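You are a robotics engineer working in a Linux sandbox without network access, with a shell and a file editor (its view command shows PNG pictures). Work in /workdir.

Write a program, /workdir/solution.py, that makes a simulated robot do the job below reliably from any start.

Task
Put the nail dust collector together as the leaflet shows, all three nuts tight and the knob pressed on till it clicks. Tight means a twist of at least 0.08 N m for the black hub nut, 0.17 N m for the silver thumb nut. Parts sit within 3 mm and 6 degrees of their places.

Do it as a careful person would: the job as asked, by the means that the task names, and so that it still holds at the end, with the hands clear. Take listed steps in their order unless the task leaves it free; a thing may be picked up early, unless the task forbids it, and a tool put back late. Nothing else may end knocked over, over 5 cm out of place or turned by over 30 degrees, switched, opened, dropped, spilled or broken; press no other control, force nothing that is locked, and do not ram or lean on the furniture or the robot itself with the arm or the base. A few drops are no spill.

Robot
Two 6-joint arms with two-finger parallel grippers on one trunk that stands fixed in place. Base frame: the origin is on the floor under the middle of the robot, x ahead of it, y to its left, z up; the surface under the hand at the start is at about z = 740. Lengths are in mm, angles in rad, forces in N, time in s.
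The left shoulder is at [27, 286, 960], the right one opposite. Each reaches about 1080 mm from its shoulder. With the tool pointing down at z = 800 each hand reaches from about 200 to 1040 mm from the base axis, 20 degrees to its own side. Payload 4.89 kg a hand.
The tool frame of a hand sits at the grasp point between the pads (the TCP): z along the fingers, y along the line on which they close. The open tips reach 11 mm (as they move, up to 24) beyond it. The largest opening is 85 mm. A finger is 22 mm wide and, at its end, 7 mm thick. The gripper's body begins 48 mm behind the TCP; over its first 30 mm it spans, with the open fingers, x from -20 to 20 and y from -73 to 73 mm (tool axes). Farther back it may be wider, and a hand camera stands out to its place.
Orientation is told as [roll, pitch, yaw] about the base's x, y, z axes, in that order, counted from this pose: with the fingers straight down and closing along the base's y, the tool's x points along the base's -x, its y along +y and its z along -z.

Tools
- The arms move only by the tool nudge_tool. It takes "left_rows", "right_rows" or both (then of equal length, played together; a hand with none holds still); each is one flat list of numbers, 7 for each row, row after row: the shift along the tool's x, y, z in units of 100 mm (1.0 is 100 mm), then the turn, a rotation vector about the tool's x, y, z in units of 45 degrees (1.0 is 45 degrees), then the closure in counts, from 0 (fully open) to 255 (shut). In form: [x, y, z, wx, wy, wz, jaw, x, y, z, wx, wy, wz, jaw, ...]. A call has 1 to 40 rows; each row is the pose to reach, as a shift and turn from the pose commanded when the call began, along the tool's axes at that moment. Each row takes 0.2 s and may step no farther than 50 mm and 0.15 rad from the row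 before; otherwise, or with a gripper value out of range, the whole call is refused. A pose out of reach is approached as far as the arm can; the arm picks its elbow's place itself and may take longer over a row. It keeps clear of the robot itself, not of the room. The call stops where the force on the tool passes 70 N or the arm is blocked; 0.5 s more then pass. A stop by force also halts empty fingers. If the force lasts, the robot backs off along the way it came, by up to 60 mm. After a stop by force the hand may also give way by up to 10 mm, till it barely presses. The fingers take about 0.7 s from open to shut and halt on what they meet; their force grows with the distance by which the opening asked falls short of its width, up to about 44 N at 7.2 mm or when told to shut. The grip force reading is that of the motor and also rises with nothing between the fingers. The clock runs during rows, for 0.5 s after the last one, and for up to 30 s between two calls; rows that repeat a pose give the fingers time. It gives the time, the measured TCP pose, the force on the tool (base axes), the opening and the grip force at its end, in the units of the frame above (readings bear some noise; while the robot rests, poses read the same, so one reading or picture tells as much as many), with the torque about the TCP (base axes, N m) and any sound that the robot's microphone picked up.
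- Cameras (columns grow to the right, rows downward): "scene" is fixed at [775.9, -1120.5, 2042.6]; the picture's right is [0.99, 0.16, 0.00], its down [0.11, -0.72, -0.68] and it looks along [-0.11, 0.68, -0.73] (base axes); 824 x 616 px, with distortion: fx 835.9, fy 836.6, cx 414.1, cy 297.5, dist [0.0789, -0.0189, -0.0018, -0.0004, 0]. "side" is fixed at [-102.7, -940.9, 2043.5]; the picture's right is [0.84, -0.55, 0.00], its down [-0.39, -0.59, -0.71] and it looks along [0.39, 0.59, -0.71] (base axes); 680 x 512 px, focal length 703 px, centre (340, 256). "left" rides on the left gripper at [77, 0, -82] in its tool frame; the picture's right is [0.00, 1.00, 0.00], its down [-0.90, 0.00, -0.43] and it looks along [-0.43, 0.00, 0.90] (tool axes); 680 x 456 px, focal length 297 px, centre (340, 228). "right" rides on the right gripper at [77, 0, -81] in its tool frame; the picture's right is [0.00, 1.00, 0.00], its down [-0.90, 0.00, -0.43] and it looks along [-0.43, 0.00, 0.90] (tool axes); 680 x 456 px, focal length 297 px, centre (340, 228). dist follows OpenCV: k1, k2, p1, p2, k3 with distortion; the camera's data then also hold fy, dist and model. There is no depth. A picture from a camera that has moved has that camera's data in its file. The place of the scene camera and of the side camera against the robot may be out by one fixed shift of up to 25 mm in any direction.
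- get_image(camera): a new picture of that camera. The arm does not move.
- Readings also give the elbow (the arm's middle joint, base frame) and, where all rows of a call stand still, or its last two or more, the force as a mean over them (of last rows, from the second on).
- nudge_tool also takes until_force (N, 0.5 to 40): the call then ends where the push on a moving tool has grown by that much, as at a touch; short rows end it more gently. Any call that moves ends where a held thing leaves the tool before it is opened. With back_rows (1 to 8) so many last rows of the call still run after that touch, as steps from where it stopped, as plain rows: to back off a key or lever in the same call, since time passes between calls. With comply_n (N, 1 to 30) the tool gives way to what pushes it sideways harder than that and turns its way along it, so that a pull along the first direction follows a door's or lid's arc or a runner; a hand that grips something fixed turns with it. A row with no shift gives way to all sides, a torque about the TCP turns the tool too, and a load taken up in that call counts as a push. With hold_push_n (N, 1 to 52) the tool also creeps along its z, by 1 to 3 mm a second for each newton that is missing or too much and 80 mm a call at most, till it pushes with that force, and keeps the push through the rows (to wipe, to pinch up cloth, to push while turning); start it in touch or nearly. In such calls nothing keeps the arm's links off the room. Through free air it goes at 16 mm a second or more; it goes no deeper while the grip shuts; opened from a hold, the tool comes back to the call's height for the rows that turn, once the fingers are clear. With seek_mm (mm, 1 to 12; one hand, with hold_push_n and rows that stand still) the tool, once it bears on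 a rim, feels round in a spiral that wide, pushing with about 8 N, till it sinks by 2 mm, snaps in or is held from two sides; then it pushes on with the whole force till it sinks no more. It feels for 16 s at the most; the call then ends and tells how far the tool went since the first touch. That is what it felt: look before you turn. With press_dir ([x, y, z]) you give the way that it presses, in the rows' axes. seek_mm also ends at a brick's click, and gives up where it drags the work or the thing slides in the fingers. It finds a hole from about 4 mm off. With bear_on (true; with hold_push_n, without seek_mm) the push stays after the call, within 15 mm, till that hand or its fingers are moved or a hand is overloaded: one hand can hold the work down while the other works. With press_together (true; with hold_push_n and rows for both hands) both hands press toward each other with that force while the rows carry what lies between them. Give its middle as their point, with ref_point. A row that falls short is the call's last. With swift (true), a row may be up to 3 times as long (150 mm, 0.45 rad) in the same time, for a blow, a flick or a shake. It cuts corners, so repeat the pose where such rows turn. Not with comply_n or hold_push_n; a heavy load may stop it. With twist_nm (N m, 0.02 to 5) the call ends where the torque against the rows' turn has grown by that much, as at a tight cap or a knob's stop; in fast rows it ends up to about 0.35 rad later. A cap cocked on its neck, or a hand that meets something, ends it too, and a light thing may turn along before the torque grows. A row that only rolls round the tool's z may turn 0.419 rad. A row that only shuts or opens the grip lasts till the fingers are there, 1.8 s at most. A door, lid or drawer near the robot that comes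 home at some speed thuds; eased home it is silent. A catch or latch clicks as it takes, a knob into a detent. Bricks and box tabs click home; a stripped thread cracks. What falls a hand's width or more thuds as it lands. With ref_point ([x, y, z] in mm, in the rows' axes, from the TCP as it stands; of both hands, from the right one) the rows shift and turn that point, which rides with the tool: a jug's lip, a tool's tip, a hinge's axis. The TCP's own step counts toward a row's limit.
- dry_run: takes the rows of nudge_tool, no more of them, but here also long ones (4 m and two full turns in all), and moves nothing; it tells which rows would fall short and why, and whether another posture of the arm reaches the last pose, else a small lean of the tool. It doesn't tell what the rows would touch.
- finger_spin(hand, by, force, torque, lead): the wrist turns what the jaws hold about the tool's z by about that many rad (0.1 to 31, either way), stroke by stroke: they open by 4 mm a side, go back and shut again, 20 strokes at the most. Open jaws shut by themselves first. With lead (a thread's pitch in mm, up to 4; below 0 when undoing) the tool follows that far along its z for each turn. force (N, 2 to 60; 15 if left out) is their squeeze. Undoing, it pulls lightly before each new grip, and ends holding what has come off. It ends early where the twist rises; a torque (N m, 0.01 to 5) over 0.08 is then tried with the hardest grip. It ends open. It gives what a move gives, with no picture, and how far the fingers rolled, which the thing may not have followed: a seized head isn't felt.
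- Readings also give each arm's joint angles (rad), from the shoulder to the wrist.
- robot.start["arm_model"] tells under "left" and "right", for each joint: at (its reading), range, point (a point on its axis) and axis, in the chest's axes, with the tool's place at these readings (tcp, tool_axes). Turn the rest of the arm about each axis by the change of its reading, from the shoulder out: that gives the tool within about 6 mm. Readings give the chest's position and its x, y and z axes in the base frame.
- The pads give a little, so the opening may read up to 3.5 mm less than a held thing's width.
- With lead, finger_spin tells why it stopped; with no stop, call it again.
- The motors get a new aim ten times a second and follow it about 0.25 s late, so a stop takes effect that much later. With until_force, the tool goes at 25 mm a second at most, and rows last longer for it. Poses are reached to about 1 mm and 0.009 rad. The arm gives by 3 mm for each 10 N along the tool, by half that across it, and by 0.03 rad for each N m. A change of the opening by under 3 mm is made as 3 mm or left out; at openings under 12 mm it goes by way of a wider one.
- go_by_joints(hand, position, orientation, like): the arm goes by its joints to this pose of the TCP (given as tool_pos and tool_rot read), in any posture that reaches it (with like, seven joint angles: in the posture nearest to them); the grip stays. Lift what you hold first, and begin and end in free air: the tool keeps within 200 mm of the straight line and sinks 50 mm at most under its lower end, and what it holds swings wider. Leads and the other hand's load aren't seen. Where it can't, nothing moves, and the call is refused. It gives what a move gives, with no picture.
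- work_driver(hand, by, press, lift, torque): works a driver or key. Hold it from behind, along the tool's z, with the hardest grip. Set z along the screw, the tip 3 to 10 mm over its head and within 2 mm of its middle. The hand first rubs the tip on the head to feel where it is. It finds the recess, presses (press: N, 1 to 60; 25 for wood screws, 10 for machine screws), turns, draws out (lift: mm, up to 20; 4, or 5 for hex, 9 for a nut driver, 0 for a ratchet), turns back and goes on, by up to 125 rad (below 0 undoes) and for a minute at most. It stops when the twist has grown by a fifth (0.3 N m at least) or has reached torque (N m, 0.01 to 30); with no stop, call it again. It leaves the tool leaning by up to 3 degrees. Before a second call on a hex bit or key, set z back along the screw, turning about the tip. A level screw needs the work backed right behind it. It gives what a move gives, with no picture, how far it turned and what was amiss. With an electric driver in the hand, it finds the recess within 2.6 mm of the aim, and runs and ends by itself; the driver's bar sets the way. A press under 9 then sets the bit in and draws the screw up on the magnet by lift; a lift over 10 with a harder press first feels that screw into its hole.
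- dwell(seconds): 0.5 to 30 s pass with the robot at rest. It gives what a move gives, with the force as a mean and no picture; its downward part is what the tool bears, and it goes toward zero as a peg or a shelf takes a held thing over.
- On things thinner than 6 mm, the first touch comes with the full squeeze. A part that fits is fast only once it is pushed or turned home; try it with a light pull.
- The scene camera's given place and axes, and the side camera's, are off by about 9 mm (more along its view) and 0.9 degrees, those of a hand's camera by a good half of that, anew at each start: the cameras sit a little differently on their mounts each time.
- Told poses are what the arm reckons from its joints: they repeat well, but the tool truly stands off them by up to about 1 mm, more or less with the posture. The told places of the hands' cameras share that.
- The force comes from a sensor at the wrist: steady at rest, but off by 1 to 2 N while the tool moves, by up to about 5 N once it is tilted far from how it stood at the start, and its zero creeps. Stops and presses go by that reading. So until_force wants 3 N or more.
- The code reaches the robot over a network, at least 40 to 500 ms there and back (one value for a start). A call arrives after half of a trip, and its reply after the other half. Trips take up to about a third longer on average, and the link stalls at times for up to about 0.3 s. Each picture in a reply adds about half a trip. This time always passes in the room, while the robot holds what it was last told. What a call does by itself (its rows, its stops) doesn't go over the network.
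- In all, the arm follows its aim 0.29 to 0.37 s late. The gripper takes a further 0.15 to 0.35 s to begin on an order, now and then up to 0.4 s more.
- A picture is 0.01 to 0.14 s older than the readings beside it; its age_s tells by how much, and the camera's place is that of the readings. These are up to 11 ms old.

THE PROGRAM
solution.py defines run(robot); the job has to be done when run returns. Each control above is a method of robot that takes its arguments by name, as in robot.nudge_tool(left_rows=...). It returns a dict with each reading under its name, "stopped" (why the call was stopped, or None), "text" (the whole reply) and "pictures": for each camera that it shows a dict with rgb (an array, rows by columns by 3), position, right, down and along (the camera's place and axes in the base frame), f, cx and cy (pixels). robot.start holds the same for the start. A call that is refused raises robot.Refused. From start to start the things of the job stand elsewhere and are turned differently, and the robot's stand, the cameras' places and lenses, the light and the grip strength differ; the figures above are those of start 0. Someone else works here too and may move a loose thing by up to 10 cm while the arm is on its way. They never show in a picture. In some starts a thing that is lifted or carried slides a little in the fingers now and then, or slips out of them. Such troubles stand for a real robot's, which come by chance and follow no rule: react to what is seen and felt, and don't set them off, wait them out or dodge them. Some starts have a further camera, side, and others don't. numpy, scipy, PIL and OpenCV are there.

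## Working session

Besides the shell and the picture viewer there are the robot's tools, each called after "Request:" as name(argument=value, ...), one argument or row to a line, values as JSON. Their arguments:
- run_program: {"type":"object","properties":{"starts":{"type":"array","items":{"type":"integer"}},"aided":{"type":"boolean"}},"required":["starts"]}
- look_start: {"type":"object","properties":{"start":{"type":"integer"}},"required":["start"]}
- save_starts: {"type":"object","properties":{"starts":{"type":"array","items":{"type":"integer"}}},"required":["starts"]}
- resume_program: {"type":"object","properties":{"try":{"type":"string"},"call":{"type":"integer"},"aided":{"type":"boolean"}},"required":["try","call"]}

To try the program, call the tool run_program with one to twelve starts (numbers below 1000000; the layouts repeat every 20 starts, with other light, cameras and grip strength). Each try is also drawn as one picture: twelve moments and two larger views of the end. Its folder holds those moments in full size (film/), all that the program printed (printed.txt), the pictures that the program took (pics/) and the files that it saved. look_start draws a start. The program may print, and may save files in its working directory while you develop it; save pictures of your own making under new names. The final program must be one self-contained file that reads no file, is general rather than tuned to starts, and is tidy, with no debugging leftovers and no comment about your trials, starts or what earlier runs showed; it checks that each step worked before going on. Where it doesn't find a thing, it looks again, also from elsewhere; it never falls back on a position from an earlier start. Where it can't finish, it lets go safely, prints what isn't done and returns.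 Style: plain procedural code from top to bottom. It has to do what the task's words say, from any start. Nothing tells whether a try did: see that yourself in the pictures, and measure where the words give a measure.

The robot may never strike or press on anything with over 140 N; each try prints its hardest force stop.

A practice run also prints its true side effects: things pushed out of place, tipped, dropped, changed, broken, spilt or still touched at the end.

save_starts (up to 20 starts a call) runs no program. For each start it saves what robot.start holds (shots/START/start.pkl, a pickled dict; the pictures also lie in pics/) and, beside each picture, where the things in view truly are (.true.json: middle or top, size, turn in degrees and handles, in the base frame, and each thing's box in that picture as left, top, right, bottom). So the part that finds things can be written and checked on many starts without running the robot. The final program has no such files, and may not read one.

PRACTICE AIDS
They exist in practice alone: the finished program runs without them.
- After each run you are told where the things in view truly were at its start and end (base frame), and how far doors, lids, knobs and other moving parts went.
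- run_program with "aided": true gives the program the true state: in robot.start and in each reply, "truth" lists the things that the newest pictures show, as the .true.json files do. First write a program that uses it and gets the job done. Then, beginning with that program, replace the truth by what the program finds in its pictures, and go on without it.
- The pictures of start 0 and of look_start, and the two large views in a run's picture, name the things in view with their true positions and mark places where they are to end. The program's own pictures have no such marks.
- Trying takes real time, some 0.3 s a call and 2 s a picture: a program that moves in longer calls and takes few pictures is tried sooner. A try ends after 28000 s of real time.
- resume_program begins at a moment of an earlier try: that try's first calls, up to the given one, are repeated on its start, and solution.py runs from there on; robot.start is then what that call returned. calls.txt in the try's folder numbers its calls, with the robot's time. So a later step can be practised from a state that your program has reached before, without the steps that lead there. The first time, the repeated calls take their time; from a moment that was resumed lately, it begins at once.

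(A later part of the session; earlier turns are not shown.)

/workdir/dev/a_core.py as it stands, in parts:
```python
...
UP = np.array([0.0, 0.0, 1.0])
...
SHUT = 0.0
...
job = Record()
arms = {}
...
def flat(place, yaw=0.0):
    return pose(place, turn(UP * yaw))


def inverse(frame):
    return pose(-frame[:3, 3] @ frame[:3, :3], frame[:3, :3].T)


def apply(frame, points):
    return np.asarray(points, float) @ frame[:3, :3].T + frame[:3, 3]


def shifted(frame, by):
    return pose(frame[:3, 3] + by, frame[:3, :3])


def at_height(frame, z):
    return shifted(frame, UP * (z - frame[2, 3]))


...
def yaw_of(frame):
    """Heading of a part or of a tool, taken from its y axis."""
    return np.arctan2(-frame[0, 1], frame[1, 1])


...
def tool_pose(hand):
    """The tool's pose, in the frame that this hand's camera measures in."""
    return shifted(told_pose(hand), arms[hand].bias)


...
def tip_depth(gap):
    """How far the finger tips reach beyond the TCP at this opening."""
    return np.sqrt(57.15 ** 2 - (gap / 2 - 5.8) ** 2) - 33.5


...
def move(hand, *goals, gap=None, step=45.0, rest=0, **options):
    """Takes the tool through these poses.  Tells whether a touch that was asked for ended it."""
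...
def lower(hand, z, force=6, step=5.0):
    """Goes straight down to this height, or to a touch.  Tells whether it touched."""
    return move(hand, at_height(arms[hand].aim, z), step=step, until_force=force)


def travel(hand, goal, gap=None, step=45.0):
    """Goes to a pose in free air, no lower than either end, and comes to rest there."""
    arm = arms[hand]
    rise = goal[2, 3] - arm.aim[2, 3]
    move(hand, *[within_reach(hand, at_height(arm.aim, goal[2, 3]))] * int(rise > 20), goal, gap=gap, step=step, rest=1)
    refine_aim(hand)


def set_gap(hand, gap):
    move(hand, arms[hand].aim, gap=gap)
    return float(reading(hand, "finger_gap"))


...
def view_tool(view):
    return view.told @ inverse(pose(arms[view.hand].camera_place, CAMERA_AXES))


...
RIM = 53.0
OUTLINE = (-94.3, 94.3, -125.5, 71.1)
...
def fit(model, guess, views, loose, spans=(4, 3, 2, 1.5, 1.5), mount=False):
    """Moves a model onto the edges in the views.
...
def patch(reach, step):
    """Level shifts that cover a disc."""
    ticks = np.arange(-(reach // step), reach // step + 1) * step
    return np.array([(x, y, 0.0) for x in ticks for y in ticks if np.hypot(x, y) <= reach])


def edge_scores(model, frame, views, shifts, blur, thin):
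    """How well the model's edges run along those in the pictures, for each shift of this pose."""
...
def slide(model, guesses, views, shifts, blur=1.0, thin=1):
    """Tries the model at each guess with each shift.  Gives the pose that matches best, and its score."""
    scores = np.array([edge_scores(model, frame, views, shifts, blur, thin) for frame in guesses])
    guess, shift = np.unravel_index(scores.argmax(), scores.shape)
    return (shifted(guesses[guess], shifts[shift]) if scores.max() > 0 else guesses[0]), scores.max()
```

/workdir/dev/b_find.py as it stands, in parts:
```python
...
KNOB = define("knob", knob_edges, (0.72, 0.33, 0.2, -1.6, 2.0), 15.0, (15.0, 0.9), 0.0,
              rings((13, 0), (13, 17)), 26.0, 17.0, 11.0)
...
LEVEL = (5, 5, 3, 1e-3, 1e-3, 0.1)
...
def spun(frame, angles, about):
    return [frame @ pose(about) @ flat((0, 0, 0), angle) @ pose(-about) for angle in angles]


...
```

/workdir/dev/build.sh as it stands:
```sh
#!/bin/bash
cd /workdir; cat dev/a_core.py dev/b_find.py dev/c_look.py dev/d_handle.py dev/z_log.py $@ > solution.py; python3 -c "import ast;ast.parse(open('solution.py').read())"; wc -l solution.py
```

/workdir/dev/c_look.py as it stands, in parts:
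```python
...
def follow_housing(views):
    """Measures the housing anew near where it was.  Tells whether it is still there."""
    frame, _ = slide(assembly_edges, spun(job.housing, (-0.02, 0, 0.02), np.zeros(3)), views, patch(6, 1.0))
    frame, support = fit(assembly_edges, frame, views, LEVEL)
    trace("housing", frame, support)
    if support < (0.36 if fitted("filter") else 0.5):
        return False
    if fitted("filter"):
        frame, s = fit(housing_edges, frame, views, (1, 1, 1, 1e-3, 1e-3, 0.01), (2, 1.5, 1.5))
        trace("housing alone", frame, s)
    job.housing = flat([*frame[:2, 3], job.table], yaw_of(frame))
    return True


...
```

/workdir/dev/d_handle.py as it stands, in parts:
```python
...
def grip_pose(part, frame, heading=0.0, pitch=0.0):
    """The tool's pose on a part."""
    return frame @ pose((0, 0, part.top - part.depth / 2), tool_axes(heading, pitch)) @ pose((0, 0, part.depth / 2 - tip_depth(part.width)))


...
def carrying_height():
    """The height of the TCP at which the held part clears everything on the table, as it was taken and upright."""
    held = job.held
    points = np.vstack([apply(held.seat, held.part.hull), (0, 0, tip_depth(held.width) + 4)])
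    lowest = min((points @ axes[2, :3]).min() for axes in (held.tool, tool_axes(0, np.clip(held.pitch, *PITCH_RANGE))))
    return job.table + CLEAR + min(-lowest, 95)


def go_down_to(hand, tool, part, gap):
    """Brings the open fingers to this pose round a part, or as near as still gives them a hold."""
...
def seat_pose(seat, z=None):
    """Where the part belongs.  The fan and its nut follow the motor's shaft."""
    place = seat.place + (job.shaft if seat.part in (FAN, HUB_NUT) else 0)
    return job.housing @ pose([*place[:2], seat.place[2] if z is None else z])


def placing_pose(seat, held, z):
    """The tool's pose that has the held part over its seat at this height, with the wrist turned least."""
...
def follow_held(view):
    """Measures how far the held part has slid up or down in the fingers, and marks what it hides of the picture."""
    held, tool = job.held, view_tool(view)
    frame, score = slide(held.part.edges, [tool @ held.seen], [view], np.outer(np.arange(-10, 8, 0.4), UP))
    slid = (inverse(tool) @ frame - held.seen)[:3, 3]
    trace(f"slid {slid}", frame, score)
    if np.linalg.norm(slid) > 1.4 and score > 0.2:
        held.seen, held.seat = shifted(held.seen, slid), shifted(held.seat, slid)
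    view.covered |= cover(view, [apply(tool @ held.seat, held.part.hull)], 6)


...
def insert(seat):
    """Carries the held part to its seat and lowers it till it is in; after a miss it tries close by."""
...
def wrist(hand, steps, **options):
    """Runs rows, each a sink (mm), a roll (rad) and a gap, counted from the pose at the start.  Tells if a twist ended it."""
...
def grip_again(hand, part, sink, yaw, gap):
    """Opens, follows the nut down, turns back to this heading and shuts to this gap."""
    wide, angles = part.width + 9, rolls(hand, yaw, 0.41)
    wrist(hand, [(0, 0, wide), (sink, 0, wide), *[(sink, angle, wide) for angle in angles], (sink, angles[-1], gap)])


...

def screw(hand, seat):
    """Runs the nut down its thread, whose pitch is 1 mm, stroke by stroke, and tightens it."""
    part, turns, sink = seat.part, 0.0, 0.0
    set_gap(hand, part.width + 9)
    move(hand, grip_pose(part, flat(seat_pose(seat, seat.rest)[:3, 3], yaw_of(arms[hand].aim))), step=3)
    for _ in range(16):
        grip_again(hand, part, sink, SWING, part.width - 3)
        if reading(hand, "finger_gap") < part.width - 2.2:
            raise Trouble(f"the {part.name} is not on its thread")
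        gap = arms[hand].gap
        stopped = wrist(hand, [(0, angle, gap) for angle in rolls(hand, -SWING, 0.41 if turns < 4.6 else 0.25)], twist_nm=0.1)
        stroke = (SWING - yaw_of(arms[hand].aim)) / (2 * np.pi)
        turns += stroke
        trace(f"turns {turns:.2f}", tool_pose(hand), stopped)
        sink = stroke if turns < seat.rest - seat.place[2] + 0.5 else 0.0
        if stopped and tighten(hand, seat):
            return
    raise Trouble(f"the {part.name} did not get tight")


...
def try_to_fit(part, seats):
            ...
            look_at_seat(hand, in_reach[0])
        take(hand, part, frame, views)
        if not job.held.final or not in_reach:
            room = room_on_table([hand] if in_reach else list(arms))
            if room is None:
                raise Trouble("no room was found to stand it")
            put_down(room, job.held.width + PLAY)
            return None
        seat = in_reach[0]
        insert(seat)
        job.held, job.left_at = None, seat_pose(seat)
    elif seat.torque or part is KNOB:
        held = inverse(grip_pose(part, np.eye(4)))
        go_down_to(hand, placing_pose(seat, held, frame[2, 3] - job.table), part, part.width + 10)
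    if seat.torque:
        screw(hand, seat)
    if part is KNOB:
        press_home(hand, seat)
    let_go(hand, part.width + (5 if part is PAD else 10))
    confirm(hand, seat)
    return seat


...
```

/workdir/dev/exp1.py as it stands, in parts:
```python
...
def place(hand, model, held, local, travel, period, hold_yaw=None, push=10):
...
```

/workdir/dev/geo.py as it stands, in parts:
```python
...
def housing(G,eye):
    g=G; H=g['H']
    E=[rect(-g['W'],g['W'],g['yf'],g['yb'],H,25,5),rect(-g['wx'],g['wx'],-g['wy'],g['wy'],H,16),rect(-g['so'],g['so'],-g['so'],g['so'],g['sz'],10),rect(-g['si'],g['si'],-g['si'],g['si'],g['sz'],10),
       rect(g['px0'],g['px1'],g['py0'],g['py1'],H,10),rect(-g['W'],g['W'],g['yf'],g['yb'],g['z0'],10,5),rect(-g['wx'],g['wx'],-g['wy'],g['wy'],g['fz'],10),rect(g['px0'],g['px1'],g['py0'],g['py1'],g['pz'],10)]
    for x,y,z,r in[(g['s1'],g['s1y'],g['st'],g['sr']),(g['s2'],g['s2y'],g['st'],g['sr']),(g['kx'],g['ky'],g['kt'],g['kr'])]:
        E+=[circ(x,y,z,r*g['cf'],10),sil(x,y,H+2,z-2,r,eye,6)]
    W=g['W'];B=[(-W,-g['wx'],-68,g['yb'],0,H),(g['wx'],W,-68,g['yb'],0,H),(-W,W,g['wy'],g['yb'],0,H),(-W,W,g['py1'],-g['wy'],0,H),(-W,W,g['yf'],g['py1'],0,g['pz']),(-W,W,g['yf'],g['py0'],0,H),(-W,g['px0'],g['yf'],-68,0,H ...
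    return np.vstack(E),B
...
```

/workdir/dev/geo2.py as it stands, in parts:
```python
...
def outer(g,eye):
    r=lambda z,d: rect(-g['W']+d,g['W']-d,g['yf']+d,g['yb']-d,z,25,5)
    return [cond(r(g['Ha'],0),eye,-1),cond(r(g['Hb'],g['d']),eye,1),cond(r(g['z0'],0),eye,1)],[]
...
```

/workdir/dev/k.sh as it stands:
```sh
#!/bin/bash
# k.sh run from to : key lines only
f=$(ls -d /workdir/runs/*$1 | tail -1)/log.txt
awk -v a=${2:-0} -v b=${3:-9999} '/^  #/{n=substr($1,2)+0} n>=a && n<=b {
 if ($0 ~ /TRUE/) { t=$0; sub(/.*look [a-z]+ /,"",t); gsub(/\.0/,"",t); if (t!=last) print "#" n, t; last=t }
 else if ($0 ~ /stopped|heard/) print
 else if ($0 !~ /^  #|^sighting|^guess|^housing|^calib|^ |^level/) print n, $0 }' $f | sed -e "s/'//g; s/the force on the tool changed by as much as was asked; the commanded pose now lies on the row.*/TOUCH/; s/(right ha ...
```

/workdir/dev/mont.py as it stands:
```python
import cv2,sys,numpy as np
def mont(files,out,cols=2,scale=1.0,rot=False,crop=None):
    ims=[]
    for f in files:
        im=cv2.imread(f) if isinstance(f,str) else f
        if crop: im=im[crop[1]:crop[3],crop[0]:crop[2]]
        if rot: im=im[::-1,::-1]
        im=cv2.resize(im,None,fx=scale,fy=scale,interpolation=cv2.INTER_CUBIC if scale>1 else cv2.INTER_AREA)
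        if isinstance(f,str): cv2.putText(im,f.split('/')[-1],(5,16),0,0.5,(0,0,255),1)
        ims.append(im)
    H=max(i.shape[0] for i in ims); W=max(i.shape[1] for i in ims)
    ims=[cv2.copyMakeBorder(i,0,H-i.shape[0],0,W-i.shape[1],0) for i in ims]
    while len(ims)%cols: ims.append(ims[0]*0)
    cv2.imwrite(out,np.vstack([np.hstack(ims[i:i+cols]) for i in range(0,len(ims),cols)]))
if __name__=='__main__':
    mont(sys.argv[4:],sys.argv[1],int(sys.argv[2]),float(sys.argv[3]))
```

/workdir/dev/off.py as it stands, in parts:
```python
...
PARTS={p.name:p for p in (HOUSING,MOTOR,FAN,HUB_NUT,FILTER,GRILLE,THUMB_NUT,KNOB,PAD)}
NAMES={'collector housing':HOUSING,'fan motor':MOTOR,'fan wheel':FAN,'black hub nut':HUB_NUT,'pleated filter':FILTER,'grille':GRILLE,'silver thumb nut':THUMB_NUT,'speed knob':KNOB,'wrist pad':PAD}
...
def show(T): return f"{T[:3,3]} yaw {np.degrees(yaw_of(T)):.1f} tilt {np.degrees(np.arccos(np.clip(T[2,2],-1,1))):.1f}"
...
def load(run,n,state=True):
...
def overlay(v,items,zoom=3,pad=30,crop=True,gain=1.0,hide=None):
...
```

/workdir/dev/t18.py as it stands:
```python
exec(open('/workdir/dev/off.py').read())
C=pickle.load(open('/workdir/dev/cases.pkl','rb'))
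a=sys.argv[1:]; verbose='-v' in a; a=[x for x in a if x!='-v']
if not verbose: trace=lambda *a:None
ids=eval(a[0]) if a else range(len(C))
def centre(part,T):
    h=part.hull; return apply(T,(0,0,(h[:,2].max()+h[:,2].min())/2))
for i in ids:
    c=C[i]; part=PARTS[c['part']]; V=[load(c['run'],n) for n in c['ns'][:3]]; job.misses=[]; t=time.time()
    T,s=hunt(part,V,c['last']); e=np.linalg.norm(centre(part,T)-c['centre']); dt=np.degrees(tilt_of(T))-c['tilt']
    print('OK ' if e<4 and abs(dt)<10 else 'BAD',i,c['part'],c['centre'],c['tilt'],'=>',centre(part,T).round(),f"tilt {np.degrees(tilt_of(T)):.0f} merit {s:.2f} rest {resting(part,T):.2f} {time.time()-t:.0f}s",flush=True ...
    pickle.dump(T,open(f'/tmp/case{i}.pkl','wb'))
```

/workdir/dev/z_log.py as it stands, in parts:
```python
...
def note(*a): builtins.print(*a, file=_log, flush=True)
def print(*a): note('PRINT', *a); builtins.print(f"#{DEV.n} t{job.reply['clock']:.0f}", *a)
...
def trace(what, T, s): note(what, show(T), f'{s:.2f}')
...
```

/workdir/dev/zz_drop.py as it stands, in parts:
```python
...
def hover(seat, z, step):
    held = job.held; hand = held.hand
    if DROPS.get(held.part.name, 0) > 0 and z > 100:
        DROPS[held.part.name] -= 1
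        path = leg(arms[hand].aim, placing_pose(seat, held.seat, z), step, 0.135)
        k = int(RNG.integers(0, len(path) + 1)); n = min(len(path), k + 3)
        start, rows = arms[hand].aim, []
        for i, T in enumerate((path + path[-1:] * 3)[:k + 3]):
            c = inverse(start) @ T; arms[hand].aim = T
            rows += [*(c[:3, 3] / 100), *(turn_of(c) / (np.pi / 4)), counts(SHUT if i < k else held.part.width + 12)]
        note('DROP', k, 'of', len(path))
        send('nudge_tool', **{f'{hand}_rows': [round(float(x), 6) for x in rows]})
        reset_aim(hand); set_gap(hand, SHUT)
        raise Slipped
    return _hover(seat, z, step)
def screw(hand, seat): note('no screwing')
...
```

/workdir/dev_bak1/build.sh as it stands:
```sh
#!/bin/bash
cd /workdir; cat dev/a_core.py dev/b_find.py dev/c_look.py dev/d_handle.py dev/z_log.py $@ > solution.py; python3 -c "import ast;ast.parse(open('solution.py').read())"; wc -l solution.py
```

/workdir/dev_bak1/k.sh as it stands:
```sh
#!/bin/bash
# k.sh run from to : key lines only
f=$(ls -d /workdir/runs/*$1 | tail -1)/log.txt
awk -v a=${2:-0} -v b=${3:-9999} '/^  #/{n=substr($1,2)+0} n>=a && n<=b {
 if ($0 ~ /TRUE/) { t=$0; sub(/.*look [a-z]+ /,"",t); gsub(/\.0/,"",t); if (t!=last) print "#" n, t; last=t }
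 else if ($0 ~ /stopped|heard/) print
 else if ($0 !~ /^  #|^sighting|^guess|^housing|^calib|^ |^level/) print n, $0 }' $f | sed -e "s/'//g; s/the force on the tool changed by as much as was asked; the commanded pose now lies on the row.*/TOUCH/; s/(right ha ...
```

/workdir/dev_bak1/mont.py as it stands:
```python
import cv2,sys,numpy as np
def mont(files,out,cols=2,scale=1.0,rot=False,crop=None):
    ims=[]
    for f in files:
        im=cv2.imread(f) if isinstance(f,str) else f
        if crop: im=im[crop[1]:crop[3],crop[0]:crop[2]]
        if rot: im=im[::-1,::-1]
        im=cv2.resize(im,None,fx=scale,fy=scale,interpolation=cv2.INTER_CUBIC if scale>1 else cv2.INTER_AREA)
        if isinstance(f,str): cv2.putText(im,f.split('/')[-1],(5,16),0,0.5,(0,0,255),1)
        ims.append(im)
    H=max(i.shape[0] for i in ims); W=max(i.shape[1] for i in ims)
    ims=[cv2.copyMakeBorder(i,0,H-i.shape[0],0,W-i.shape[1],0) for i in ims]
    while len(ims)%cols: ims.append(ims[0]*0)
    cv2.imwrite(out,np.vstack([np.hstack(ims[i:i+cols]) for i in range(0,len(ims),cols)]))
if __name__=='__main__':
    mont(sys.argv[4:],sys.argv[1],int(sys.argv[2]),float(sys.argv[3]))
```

```bash
cd /workdir; grep -E "calibrated|look|^housing|STEP" runs/012_start108/log.txt | cut -c1-110 | head -48; bash dev/k.sh 012_start107 276 410 150
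```

```text
  #3 look left TRUE [645.0, 61.0, 784.0] yaw 177.0 tilt 0
  #6 look right TRUE [645.0, 61.0, 784.0] yaw 177.0 tilt 0
  #9 look left TRUE [645.0, 61.0, 784.0] yaw 177.0 tilt 0
  #11 look left TRUE [645.0, 61.0, 784.0] yaw 177.0 tilt 0
  #13 look left TRUE [645.0, 61.0, 784.0] yaw 177.0 tilt 0
  #15 look left TRUE [645.0, 61.0, 784.0] yaw 177.0 tilt 0
calibrated left [643.65  33.73 740.27] yaw 177.1 tilt 0.0 0.96
  #18 look right TRUE [645.0, 61.0, 784.0] yaw 177.0 tilt 0
  #20 look right TRUE [645.0, 61.0, 784.0] yaw 177.0 tilt 0
  #22 look right TRUE [645.0, 61.0, 784.0] yaw 177.0 tilt 0
  #24 look right TRUE [645.0, 61.0, 784.0] yaw 177.0 tilt 0
calibrated right [644.64  34.4  741.27] yaw 177.5 tilt 0.0 0.93
STEP motor 24
  #26 look right TRUE [653.0, -179.0, 768.0] yaw 175.0 tilt 0
  #28 look right TRUE [653.0, -179.0, 768.0] yaw 175.0 tilt 0
  #30 look right TRUE [653.0, -179.0, 768.0] yaw 175.0 tilt 0
  #34 look right TRUE [653.0, -179.0, 769.0] yaw 176.0 tilt 0
  #38 look right TRUE [644.0, 34.0, 866.0] yaw 177.0 tilt 0
housing [644.25  34.64 741.44] yaw 177.5 tilt 0.0 0.97
  #40 look right TRUE [644.0, 34.0, 785.0] yaw 177.0 tilt 0
housing [644.41  31.7  741.61] yaw 177.5 tilt 0.0 0.54
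  #43 look right TRUE [644.0, 31.0, 774.0] yaw 178.0 tilt 0
  #46 look right TRUE [645.0, 31.0, 774.0] yaw 178.0 tilt 0
  #49 look right TRUE [644.0, 32.0, 774.0] yaw 178.0 tilt 0
  #52 look right TRUE [643.0, 32.0, 774.0] yaw 178.0 tilt 0
  #55 look right TRUE [643.0, 31.0, 774.0] yaw 178.0 tilt 0
  #58 look right TRUE [643.0, 30.0, 774.0] yaw 178.0 tilt 0
  #61 look right TRUE [644.0, 30.0, 774.0] yaw 178.0 tilt 0
  #64 look right TRUE [646.0, 31.0, 775.0] yaw 178.0 tilt 0
  #67 look right TRUE [645.0, 33.0, 774.0] yaw 178.0 tilt 0
  #70 look right TRUE [644.0, 34.0, 771.0] yaw 178.0 tilt 0
  #75 look right TRUE [644.0, 33.0, 768.0] yaw 177.0 tilt 0
  #77 look right TRUE [644.0, 33.0, 768.0] yaw 177.0 tilt 0
housing [644.56  34.86 741.63] yaw 177.5 tilt 0.0 0.96
STEP fan 77
  #79 look right TRUE [751.0, -158.0, 756.0] yaw -89.0 tilt 0
  #81 look right TRUE [751.0, -158.0, 756.0] yaw -89.0 tilt 0
  #83 look right TRUE [751.0, -158.0, 756.0] yaw -89.0 tilt 0
  #87 look right TRUE [751.0, -158.0, 756.0] yaw -89.0 tilt 0
  #91 look right TRUE [644.0, 33.0, 854.0] yaw -149.0 tilt 0
housing [643.79  34.8  741.28] yaw 177.6 tilt 0.0 0.93
  #93 look right TRUE [643.0, 34.0, 809.0] yaw -149.0 tilt 0
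housing [644.14  34.6  741.79] yaw 177.5 tilt 0.0 0.90
  #100 look right TRUE [643.0, 34.0, 770.0] yaw -149.0 tilt 0
  #102 look right TRUE [643.0, 34.0, 770.0] yaw -149.0 tilt 0
housing [644.62  34.6  741.69] yaw 177.5 tilt 0.0 0.94
STEP hub nut 102
  #104 look right TRUE [634.0, -307.0, 750.0] yaw -156.0 tilt 51
#276 TRUE [769,95,824] yaw 92 tilt 0 TRUE [741,-169,755] yaw 112 tilt 0
276 confirm [78.75 -0.45 77.91] yaw -0.0 tilt 1.0 0.74
276 PRINT thumb nut: fitted
276 STEP thumb nut 276
282 three views [740.1 -169.27 748.27] yaw 45.5 tilt 4.0 0.73
282 grip: blocked 0.0 (min 0.0) gap 37.6 final True in-hand pitch 0.00 [741.09 -169.23 776.44] yaw 0.5 tilt 180.0 0.01
286 taken [-0.33 0. 28.71] seen [-0.93 -0.05 28.66] [-0.93 -0.05 28.66] yaw -45.0 tilt 179.0 0.30
 #291 t639.8 r 23r until_force=4 p[570.2 -292.1 768.8] y-0 e[0.5 -0.1 9.9] F[0.0,-0.6,1.0] Mz0.0 g24.9/64.0 stopped in row 23 : TOUCH
#297 TRUE [769,95,824] yaw 92 tilt 0 TRUE [571,-292,747] yaw 111 tilt 0
301 first fit [568.93 -292.56 739.41] yaw 44.9 tilt 4.4 0.82
301 three views [568.54 -291.95 739.7] yaw 1.8 tilt 4.2 0.83
301 grip: blocked 0.0 (min 0.0) gap 37.6 final True in-hand pitch 0.00 [569.46 -291.86 768.44] yaw 1.8 tilt 180.0 0.03
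#305 TRUE [769,95,824] yaw 92 tilt 0 TRUE [571,-291,747] yaw 111 tilt 0
305 taken [-0.16 0. 27.73] seen [-0.59 0.06 27.88] [-0.59 0.06 27.88] yaw 0.0 tilt 179.2 -0.20
 #308 t675.4 l 25r p[604.5 -189.6 872.3] y1 e[-153.7 -441.4 -1.6] F[-0.3,0.2,0.1] Mz0.01 g0.0/51.5 heard: thud stopped in row 5 : the held thing left 
308 PRINT thumb nut: it slipped out of the fingers
317 first fit [507.78 -235.2 735.42] yaw 0.0 tilt 0.9 0.52
317 hunt credit 1.00 [507.98 -235.25 753.99] yaw 0.1 tilt 176.7 0.68
317 hunt credit 1.00 [507.98 -235.25 753.99] yaw 0.1 tilt 176.7 0.68
317 hunt credit 0.92 [771.47 -207.6 745.79] yaw 56.7 tilt 37.5 0.62
321 three views [508.29 -234.53 753.22] yaw 180.0 tilt 177.9 0.66
325 five views [508.53 -234.35 753.76] yaw 90.6 tilt 176.3 0.67
325 grip: blocked 0.0 (min 0.0) gap 37.6 final False in-hand pitch 2.64 [499.76 -235.26 765.93] yaw 3.4 tilt 153.1 20.34
#329 TRUE [769,95,824] yaw 92 tilt 0 TRUE [510,-234,747] yaw 62 tilt 180
329 taken [-2.21 0. 15.28] seen [-3.21 -0.11 15.86] [-3.21 -0.11 15.86] yaw -0.1 tilt 31.0 0.30
 #334 t735.1 l 24r until_force=4 p[476.8 -180.3 764.6] y0 e[0.1 -0.3 11.1] F[-1.6,2.6,5.5] Mz0.26 g24.9/63.7 stopped in row 24 : TOUCH
#339 TRUE [769,95,824] yaw 92 tilt 0 TRUE [460,-176,753] yaw 90 tilt 90
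343 first fit [465.56 -179.55 754.72] yaw -2.7 tilt 90.8 0.50
343 hunt credit 1.00 [466.06 -176.5 752.42] yaw -96.1 tilt 87.8 0.81
343 hunt credit 1.00 [455.78 -169.16 756.73] yaw -180.0 tilt 120.3 0.57
343 three views [466.06 -176.49 752.4] yaw -95.6 tilt 87.5 0.81
347 five views [466.12 -176.6 752.42] yaw -95.8 tilt 87.4 0.80
347 grip: blocked 0.0 (min 0.0) gap 37.6 final False in-hand pitch 1.06 [448.13 -176.17 769.59] yaw -1.4 tilt 153.1 1.33
#351 TRUE [769,95,824] yaw 92 tilt 0 TRUE [461,-176,752] yaw 87 tilt 90
351 taken [-7.98 0. 23.2] seen [-8.23 0.01 23.3] [-8.23 0.01 23.3] yaw 180.0 tilt 120.4 -0.20
 #356 t786.8 l 25r until_force=4 p[457.8 -180.1 762.3] y0 e[0.2 -0.1 12.4] F[0.3,2.1,4.6] Mz0.29 g24.1/64.0 stopped in row 25 : TOUCH
#361 TRUE [769,95,824] yaw 92 tilt 0 TRUE [443,-180,747] yaw 136 tilt 0
365 first fit [441.22 -181.01 739.96] yaw -179.9 tilt 4.0 0.83
365 three views [441.79 -181.04 739.5] yaw -112.4 tilt 3.1 0.84
365 grip: blocked 0.0 (min 0.0) gap 37.6 final True in-hand pitch 0.00 [442.06 -180.55 768.44] yaw -7.4 tilt 180.0 0.13
#369 TRUE [769,95,824] yaw 92 tilt 0 TRUE [443,-181,747] yaw 135 tilt 0
369 taken [0.48 0. 28.23] seen [-0.22 -0. 28.23] [-0.22 -0. 28.23] yaw 105.0 tilt 179.2 0.30
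#373 TRUE [769,95,824] yaw 92 tilt 0 TRUE [759,252,852] yaw 143 tilt 0
373 slid [-0. 0. 0.] [758.9 251.45 845.84] yaw -104.9 tilt 0.6 0.35
 #375 t825.9 l 5r until_force=5 p[758. 250. 851.4] y0 e[0.1 -0.4 5.5] F[0.1,-0.4,1.0] Mz0.04 g24.9/63.8 stopped in row 5 : TOUCH
375 try 0.0 0.0 left 0.0 of 5.0 [-78.4 0.13 83.] yaw -19.0 tilt 0.2 5.00
379 turns 0.70 [757.79 250.04 850.79] yaw -126.0 tilt 179.9 0.00
381 turns 1.40 [757.59 250.04 849.79] yaw -126.1 tilt 179.9 0.00
383 turns 2.10 [757.69 250.24 849.39] yaw -126.1 tilt 179.9 0.00
385 turns 2.80 [757.49 250.04 848.39] yaw -126.0 tilt 179.9 0.00
387 turns 3.50 [757.59 250.14 847.99] yaw -125.8 tilt 179.9 0.00
389 turns 4.20 [757.79 250.04 846.99] yaw -125.9 tilt 179.8 0.00
391 turns 4.90 [757.69 250.34 847.59] yaw -126.2 tilt 179.8 0.00
393 turns 5.60 [757.69 249.94 845.99] yaw -126.1 tilt 179.8 0.00
 #395 t904.3 l 18r twist_nm=0.1 p[757.7 249.9 845.6] y-22 e[0.2 -0.5 -0.2] F[0.0,0.4,0.3] Mz-0.14 g24.4/24.4 stopped in row 13 : the torque grew by th
395 turns 6.01 [757.69 249.94 845.59] yaw -22.4 tilt 179.8 1.00
401 tighten 3 steps [757.69 250.04 845.69] yaw 46.8 tilt 179.9 0.30
#406 TRUE [769,95,824] yaw 92 tilt 0 TRUE [758,251,824] yaw 131 tilt 0
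408 confirm [-79.02 -0.12 77.8] yaw 0.0 tilt 0.9 0.75
408 PRINT thumb nut: fitted
408 STEP knob 408
```

```bash
cd /workdir; cat > /tmp/a.py <<'E'
exec(open('/workdir/dev/off.py').read())
v=load('012_start108',40); H=job.housing.copy()
follow_held(v); print(follow_housing([v])); H2=job.housing.copy()
f,s=fit(assembly_edges,H,[v],LEVEL); print(show(f),s)
mont([overlay(v,[(assembly_edges,H)],zoom=2,crop=False),overlay(v,[(assembly_edges,H2)],zoom=2,crop=False)],'/workdir/dev/m1.png',2,1)
E
python3 /tmp/a.py; bash dev/k.sh 012_start108 38 77 150 | grep -v TOUCH; grep -h -A3 "^slid" runs/01[12]_*/log.txt | grep "^housing \[" | awk '{print $NF}' | sort -n | head -30 | tr '\n' ' '
```

```text
slid [-0.   0.  -0.4] [644.86  34.44 766.76] yaw 87.5 tilt 3.0 0.44
housing [644.41  31.7  741.61] yaw 177.5 tilt 0.0 0.54
True
[644.11  34.51 742.31] yaw 177.5 tilt 0.0 0.9387281537055969
#38 TRUE [644,34,866] yaw 177 tilt 0
38 slid [-0. 0. -0.4] [645.15 34.29 847.65] yaw 87.6 tilt 3.0 0.52
#40 TRUE [644,34,785] yaw 177 tilt 0
40 slid [-0. 0. -0.4] [644.86 34.44 766.76] yaw 87.5 tilt 3.0 0.44
42 try 0.0 0.0 left 6.2 of 5 [-0.05 -0.18 14.2] yaw -89.8 tilt 0.1 5.00
#43 TRUE [644,31,774] yaw 178 tilt 0
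43 slid [-0. 0.01 -3.6] [644.69 31.74 759.06] yaw 88.1 tilt 3.0 0.43
45 try 0.9 0.0 left 9.6 of 5 [-1.05 -0.32 17.6] yaw -89.8 tilt 0.1 5.00
#46 TRUE [645,31,774] yaw 178 tilt 0
46 slid [-0. 0. 0.] [645.43 31.79 758.99] yaw 88.1 tilt 3.1 0.43
48 try 0.5 0.8 left 9.6 of 5 [-0.51 -1.19 17.6] yaw -89.8 tilt 0.1 5.00
#49 TRUE [644,32,774] yaw 178 tilt 0
49 slid [-0. 0. 0.] [644.88 32.86 758.86] yaw 88.1 tilt 3.0 0.44
51 try -0.4 0.8 left 9.5 of 5 [0.9 -1.33 17.5] yaw -89.8 tilt 0.1 5.00
#52 TRUE [643,32,774] yaw 178 tilt 0
52 slid [-0. -0. 4.] [643.83 32.71 754.82] yaw 88.1 tilt 3.0 0.46
54 try -0.9 0.0 left 5.4 of 5 [0.96 -0.43 13.4] yaw -89.8 tilt 0.1 5.00
#55 TRUE [643,31,774] yaw 178 tilt 0
55 slid [-0. 0. 0.] [643.85 32.04 754.83] yaw 88.1 tilt 3.0 0.46
57 try -0.5 -0.8 left 5.4 of 5 [0.81 0.66 13.4] yaw -89.8 tilt 0.1 5.00
#58 TRUE [643,30,774] yaw 178 tilt 0
58 slid [0. 0. -0.4] [643.54 31. 755.02] yaw 88.0 tilt 3.0 0.47
60 try 0.5 -0.8 left 5.4 of 5 [-0.09 0.72 13.4] yaw -89.8 tilt 0.1 5.00
#61 TRUE [644,30,774] yaw 178 tilt 0
61 slid [-0. 0. 0.] [644.5 31.12 754.7] yaw 88.1 tilt 3.0 0.42
63 try 1.8 0.0 left 5.7 of 5 [-2.3 -0.37 13.7] yaw -89.8 tilt 0.2 5.00
#64 TRUE [646,31,775] yaw 178 tilt 0
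64 slid [-0. 0. -0.8] [646.93 32. 755.76] yaw 88.1 tilt 3.1 0.42
66 try 1.5 1.1 left 4.8 of 5 [-0.87 -2.11 12.8] yaw -89.8 tilt 0.1 5.00
#67 TRUE [645,33,774] yaw 178 tilt 0
67 slid [0. 0.01 -4.] [645.59 33.65 757.99] yaw 88.0 tilt 3.0 0.41
69 try 0.6 1.7 left 6.1 of 5 [-0.04 -2.68 14.1] yaw -89.8 tilt 0.1 5.00
#70 TRUE [644,34,771] yaw 178 tilt 0
70 slid [0. -0. 3.2] [644.93 34.03 752.2] yaw 88.0 tilt 3.1 0.42
#75 TRUE [644,33,768] yaw 177 tilt 0
77 confirm [-0.05 0.46 8.13] yaw 0.1 tilt 0.5 0.87
77 PRINT motor: fitted
77 STEP fan 77
0.54 0.59 0.63 0.64 0.65 0.66 0.69 0.70 0.71 0.71 0.72 0.72 0.72 0.72 0.72 0.72 0.73 0.73 0.73 0.73 0.74 0.74 0.74 0.74 0.74 0.74 0.74 0.75 0.75 0.75 
```

View /workdir/dev/m1.png

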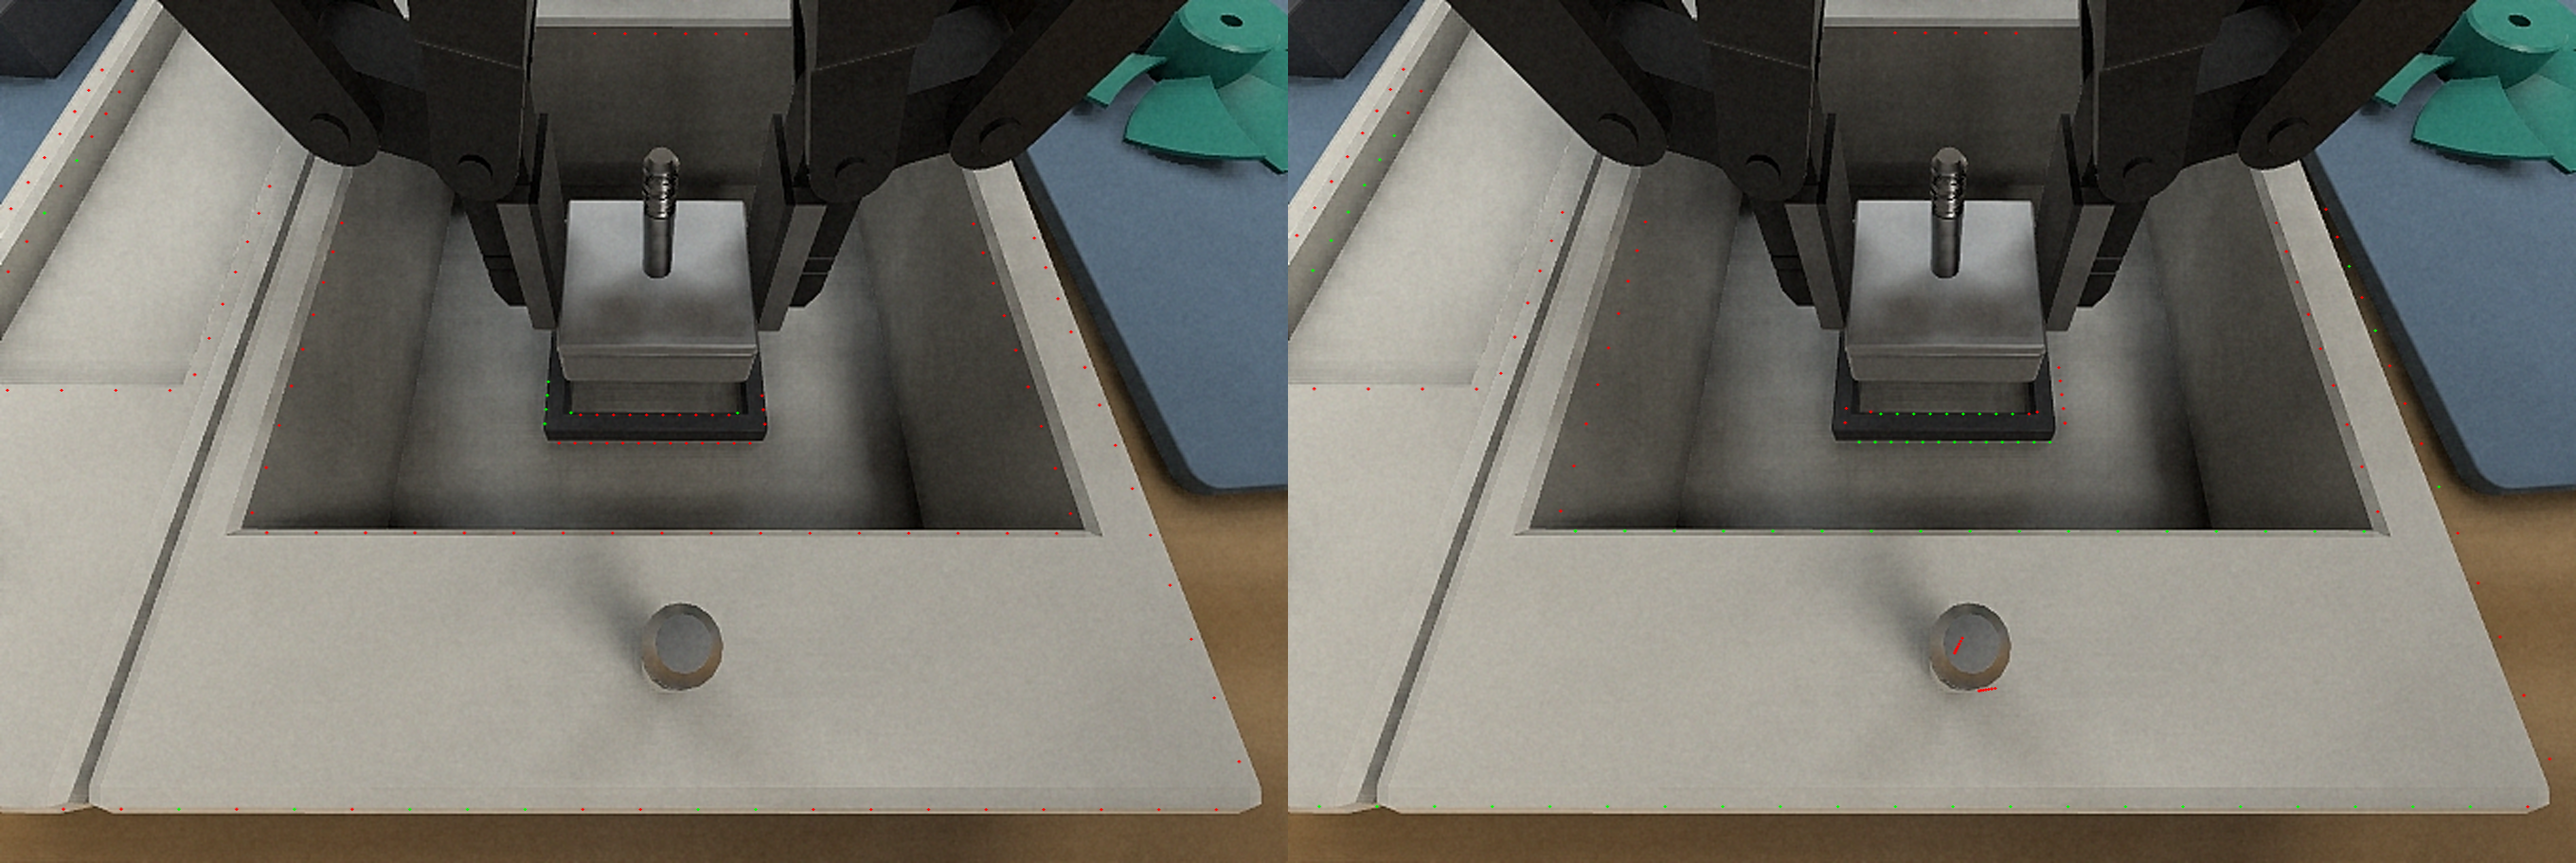

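```bash
cd /workdir; cat > dev/t31.py <<'E'
# slide score profiles against the truth
exec(open('/workdir/dev/off.py').read())
rows=[]
for run in sorted(glob.glob('/workdir/runs/01[012]_*')):
    L=open(run+'/log.txt').read().split('\n'); last=None; first=None
    for i,l in enumerate(L):
        if ' look ' in l: last=int(l.split()[0][1:])
        if l.startswith('taken'): first=None
        if l.startswith('slid'):
            v=load(run,last); held=job.held; tool=view_tool(v)
            if first is None: first=(held.seen.copy(),held.seat.copy())
            seen,seat=first
            tr=[t for t in v.d['truth'] or [] if NAMES.get(t['name']) is held.part]
            h=held.part.hull; mid=apply(tool@seat,(0,0,(h[:,2].max()+h[:,2].min())/2))
            if not tr: continue
            t=min(tr,key=lambda t:np.linalg.norm(np.array(t['centre'])-mid))
            if np.linalg.norm(np.array(t['centre'])-mid)>15: continue
            true=t['centre'][2]-mid[2]+(job.table-740)
            zs=np.arange(-14,10,0.4); sc=edge_scores(held.part.edges,tool@seen,[v],np.outer(zs,UP),1.0,1)
            rows.append(dict(run=run[-12:],n=last,part=held.part.name,true=true,zs=zs,sc=sc))
pickle.dump(rows,open('/tmp/slides.pkl','wb'))
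for name in PARTS:
    R=[r for r in rows if r['part']==name]
    if not R: continue
    print('==',name,len(R),'median true',np.median([r['true'] for r in R]).round(1))
    for r in R:
        k=r['sc'].argmax(); z=r['zs'][k]; s0=r['sc'][np.abs(r['zs'])<1.3].max()
        if abs(z)>1.4 or abs(r['true'])>2: print('  ',r['run'],r['n'],'true %.1f found %.1f score %.2f at zero %.2f'%(r['true'],z,r['sc'][k],s0))
E
python3 dev/t31.py
```

```text
== motor 80 median true -0.2
   /010_start67 55 true -6.1 found -5.6 score 0.51 at zero 0.33
   /010_start67 57 true -5.5 found -6.0 score 0.48 at zero 0.32
   012_start108 43 true -0.5 found 3.6 score 0.43 at zero 0.43
   012_start108 46 true -0.4 found 3.6 score 0.42 at zero 0.41
   012_start108 49 true -0.2 found 3.6 score 0.44 at zero 0.42
   012_start108 67 true 0.6 found 3.6 score 0.41 at zero 0.38
   012_start112 38 true -2.7 found -2.8 score 0.55 at zero 0.47
   012_start112 40 true -2.6 found -2.0 score 0.50 at zero 0.44
== fan 72 median true 0.0
   /010_start41 80 true -2.1 found -1.6 score 0.36 at zero 0.33
   /010_start41 82 true -2.0 found -1.6 score 0.37 at zero 0.35
== hub nut 79 median true -0.2
   012_start112 90 true 3.4 found 3.2 score 0.38 at zero 0.13
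== filter 35 median true -0.1
   /011_start62 150 true -6.0 found -5.6 score 0.67 at zero 0.26
   012_start112 145 true -3.4 found -3.6 score 0.73 at zero 0.35
== grille 51 median true -0.2
   /010_start41 185 true -2.4 found -2.4 score 0.74 at zero 0.61
   /010_start44 171 true -7.0 found -7.2 score 0.73 at zero 0.17
   /011_start62 197 true -4.3 found -4.4 score 0.64 at zero 0.26
   012_start107 213 true -3.0 found -3.2 score 0.69 at zero 0.42
== thumb nut 73 median true -0.1
   /010_start67 266 true 4.3 found 4.0 score 0.38 at zero 0.04
== knob 43 median true -0.0
== pad 50 median true 0.1
   /011_start62 456 true -5.2 found -5.6 score 0.61 at zero 0.38
```

```bash
cd /workdir; python3 - <<'E'
p='dev/c_look.py'; s=open(p).read()
s=s.replace('''    frame, _ = slide(assembly_edges, spun(job.housing, (-0.02, 0, 0.02), np.zeros(3)), views, patch(6, 1.0))
    frame, support = fit(assembly_edges, frame, views, LEVEL)
''','''    moved, _ = slide(assembly_edges, spun(job.housing, (-0.02, 0, 0.02), np.zeros(3)), views, patch(6, 1.0))
    frame, support = max((fit(assembly_edges, start, views, LEVEL) for start in (job.housing, moved)), key=lambda item: item[1])
''')
open(p,'w').write(s)
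p='dev/d_handle.py'; s=open(p).read()
s=s.replace('''    frame, score = slide(held.part.edges, [tool @ held.seen], [view], np.outer(np.arange(-10, 8, 0.4), UP))
    slid = (inverse(tool) @ frame - held.seen)[:3, 3]
    trace(f"slid {slid}", frame, score)
    if np.linalg.norm(slid) > 1.4 and score > 0.2:
        held.seen, held.seat = shifted(held.seen, slid), shifted(held.seat, slid)
''','''    rises = np.arange(-10, 8, 0.4)
    scores = edge_scores(held.part.edges, tool @ held.seen, [view], np.outer(rises, UP), 1.0, 1)
    trace(f"slid {rises[scores.argmax()]:.1f} over {scores[abs(rises) < 1.3].max():.2f}", tool @ held.seen, scores.max())
    if scores.max() > max(0.2, scores[abs(rises) < 1.3].max() + 0.05):
        slid = rises[scores.argmax()] * tool[2, :3]
        held.seen, held.seat = shifted(held.seen, slid), shifted(held.seat, slid)
''')
s=s.replace('''    wrist(hand, [(0, 0, wide), (sink, 0, wide), *[(sink, angle, wide) for angle in angles], (sink, angles[-1], gap)])''',
'''    wrist(hand, [(0, 0, wide), *[(sink, angle, wide) for angle in (0, *angles, angles[-1])], (sink, angles[-1], gap)])''')
s=s.replace('''def screw(hand, seat):
    """Runs the nut down its thread, whose pitch is 1 mm, stroke by stroke, and tightens it."""
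    part, turns, sink = seat.part, 0.0, 0.0
    set_gap(hand, part.width + 9)
    move(hand, grip_pose(part, flat(seat_pose(seat, seat.rest)[:3, 3], yaw_of(arms[hand].aim))), step=3)
''','''def screw(hand, seat, height):
    """Runs the nut down its thread from this height, stroke by stroke, and tightens it.  The pitch is 1 mm."""
    part, turns, sink = seat.part, seat.rest - height, 0.0
    set_gap(hand, part.width + 9)
    move(hand, grip_pose(part, flat(seat_pose(seat, height)[:3, 3], yaw_of(arms[hand].aim))), step=3)
''')
s=s.replace('''        seat = in_reach[0]
        insert(seat)
        job.held, job.left_at = None, seat_pose(seat)
    elif seat.torque or part is KNOB:
        held = inverse(grip_pose(part, np.eye(4)))
        go_down_to(hand, placing_pose(seat, held, frame[2, 3] - job.table), part, part.width + 10)
    if seat.torque:
        screw(hand, seat)
''','''        seat = in_reach[0]
        insert(seat)
        job.held, job.left_at, height = None, seat_pose(seat), seat.rest
    elif seat.torque or part is KNOB:
        height = np.clip(frame[2, 3] - job.table, seat.place[2], seat.rest)
        go_down_to(hand, placing_pose(seat, inverse(grip_pose(part, np.eye(4))), height), part, part.width + 10)
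    if seat.torque:
        screw(hand, seat, height)
''')
open(p,'w').write(s)
p='dev/zz_drop.py'; s=open(p).read()
s=s.replace("def screw(hand, seat):","def screw(hand, seat, height):")
open(p,'w').write(s)
E
cat dev/zz_drop.py | head -12; python3 dev/t18.py "[19]" -v
```

```text
# ---- practice only: let parts fall on the way, to exercise the recovery
import re
START = int(re.findall(r'\d+', os.getcwd())[-1]); MODE = START // 1000
note('cwd', os.getcwd(), 'mode', MODE)
RNG = np.random.default_rng(START)
PLAN = {1: ([0, 1, 2], {'motor': 2, 'fan': 2, 'hub nut': 3}), 2: ([3, 4, 5, 6], {'filter': 1, 'grille': 2, 'thumb nut': 3}),
        3: ([7, 8], {'knob': 2, 'pad': 2})}[MODE]
STEPS = [STEPS[i] for i in PLAN[0]]; DROPS = PLAN[1]; DEV.cap = 680
_hover = hover
def hover(seat, z, step):
hunt credit 0.78 [593.58 181.48 805.35] yaw -103.0 tilt 87.9 0.37
hunt credit 0.78 [576.01  87.93 830.07] yaw 20.1 tilt 86.8 0.61
hunt credit 0.78 [662.7  149.77 833.78] yaw 155.9 tilt 123.8 0.39
hunt credit 0.95 [598.88 -67.61 758.24] yaw 111.5 tilt 50.5 0.54
hunt credit 1.00 [587.02 -67.74 767.4 ] yaw 11.7 tilt 127.2 0.57
hunt credit 0.97 [599.64 -68.93 757.22] yaw 82.6 tilt 50.5 0.54
hunt credit 0.78 [666.1  111.02 823.79] yaw 166.1 tilt 50.2 0.58
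hunt credit 0.78 [670.31  56.91 825.31] yaw 157.6 tilt 61.8 0.52
hunt credit 0.78 [602.01 123.58 823.11] yaw 166.1 tilt 42.6 0.45
hunt credit 0.78 [600.36 120.4  822.94] yaw 166.1 tilt 43.8 0.48
BAD 19 thumb nut [579.  82. 830.] 90 => [587. -62. 763.] tilt 127 merit 0.57 rest 1.00 15s
```

```bash
cd /workdir; python3 - <<'E'
p='dev/zz_drop.py'; s=open(p).read()
s=s.replace("3: ([7, 8], {'knob': 2, 'pad': 2})}[MODE]","3: ([7, 8], {'knob': 2, 'pad': 2}), 4: ([7, 8], {'knob': 1, 'pad': 1})}[MODE]")
s=s.replace('''        DROPS[held.part.name] -= 1
''','''        DROPS[held.part.name] -= 1
        if MODE == 4:
            half = held.part.width / 2 + 2
            sides = [((0, OUTLINE[3] + half), 0), ((0, OUTLINE[2] - half), 0), ((OUTLINE[0] - half, -30), np.pi / 2), ((OUTLINE[1] + half, -30), np.pi / 2)]
            (x, y), a = min(sides, key=lambda q: apply(job.housing, (*q[0], 0))[0])
            T = min((job.housing @ flat((x, y, 0), a + k) @ inverse(held.seat) for k in (0, np.pi)), key=lambda T: abs(yaw_of(T)))
            travel(hand, at_height(T, carrying_height()), step=25)
            lower(hand, job.table + RIM + 3 + tip_depth(held.width))
            note('DROP by the wall'); job.left_at = tool_pose(hand) @ held.seat
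            set_gap(hand, held.width + 10); set_gap(hand, SHUT)
            raise Slipped
''')
open(p,'w').write(s)
E
bash dev/build.sh dev/zz_drop.py
```

```text
1755 solution.py
```

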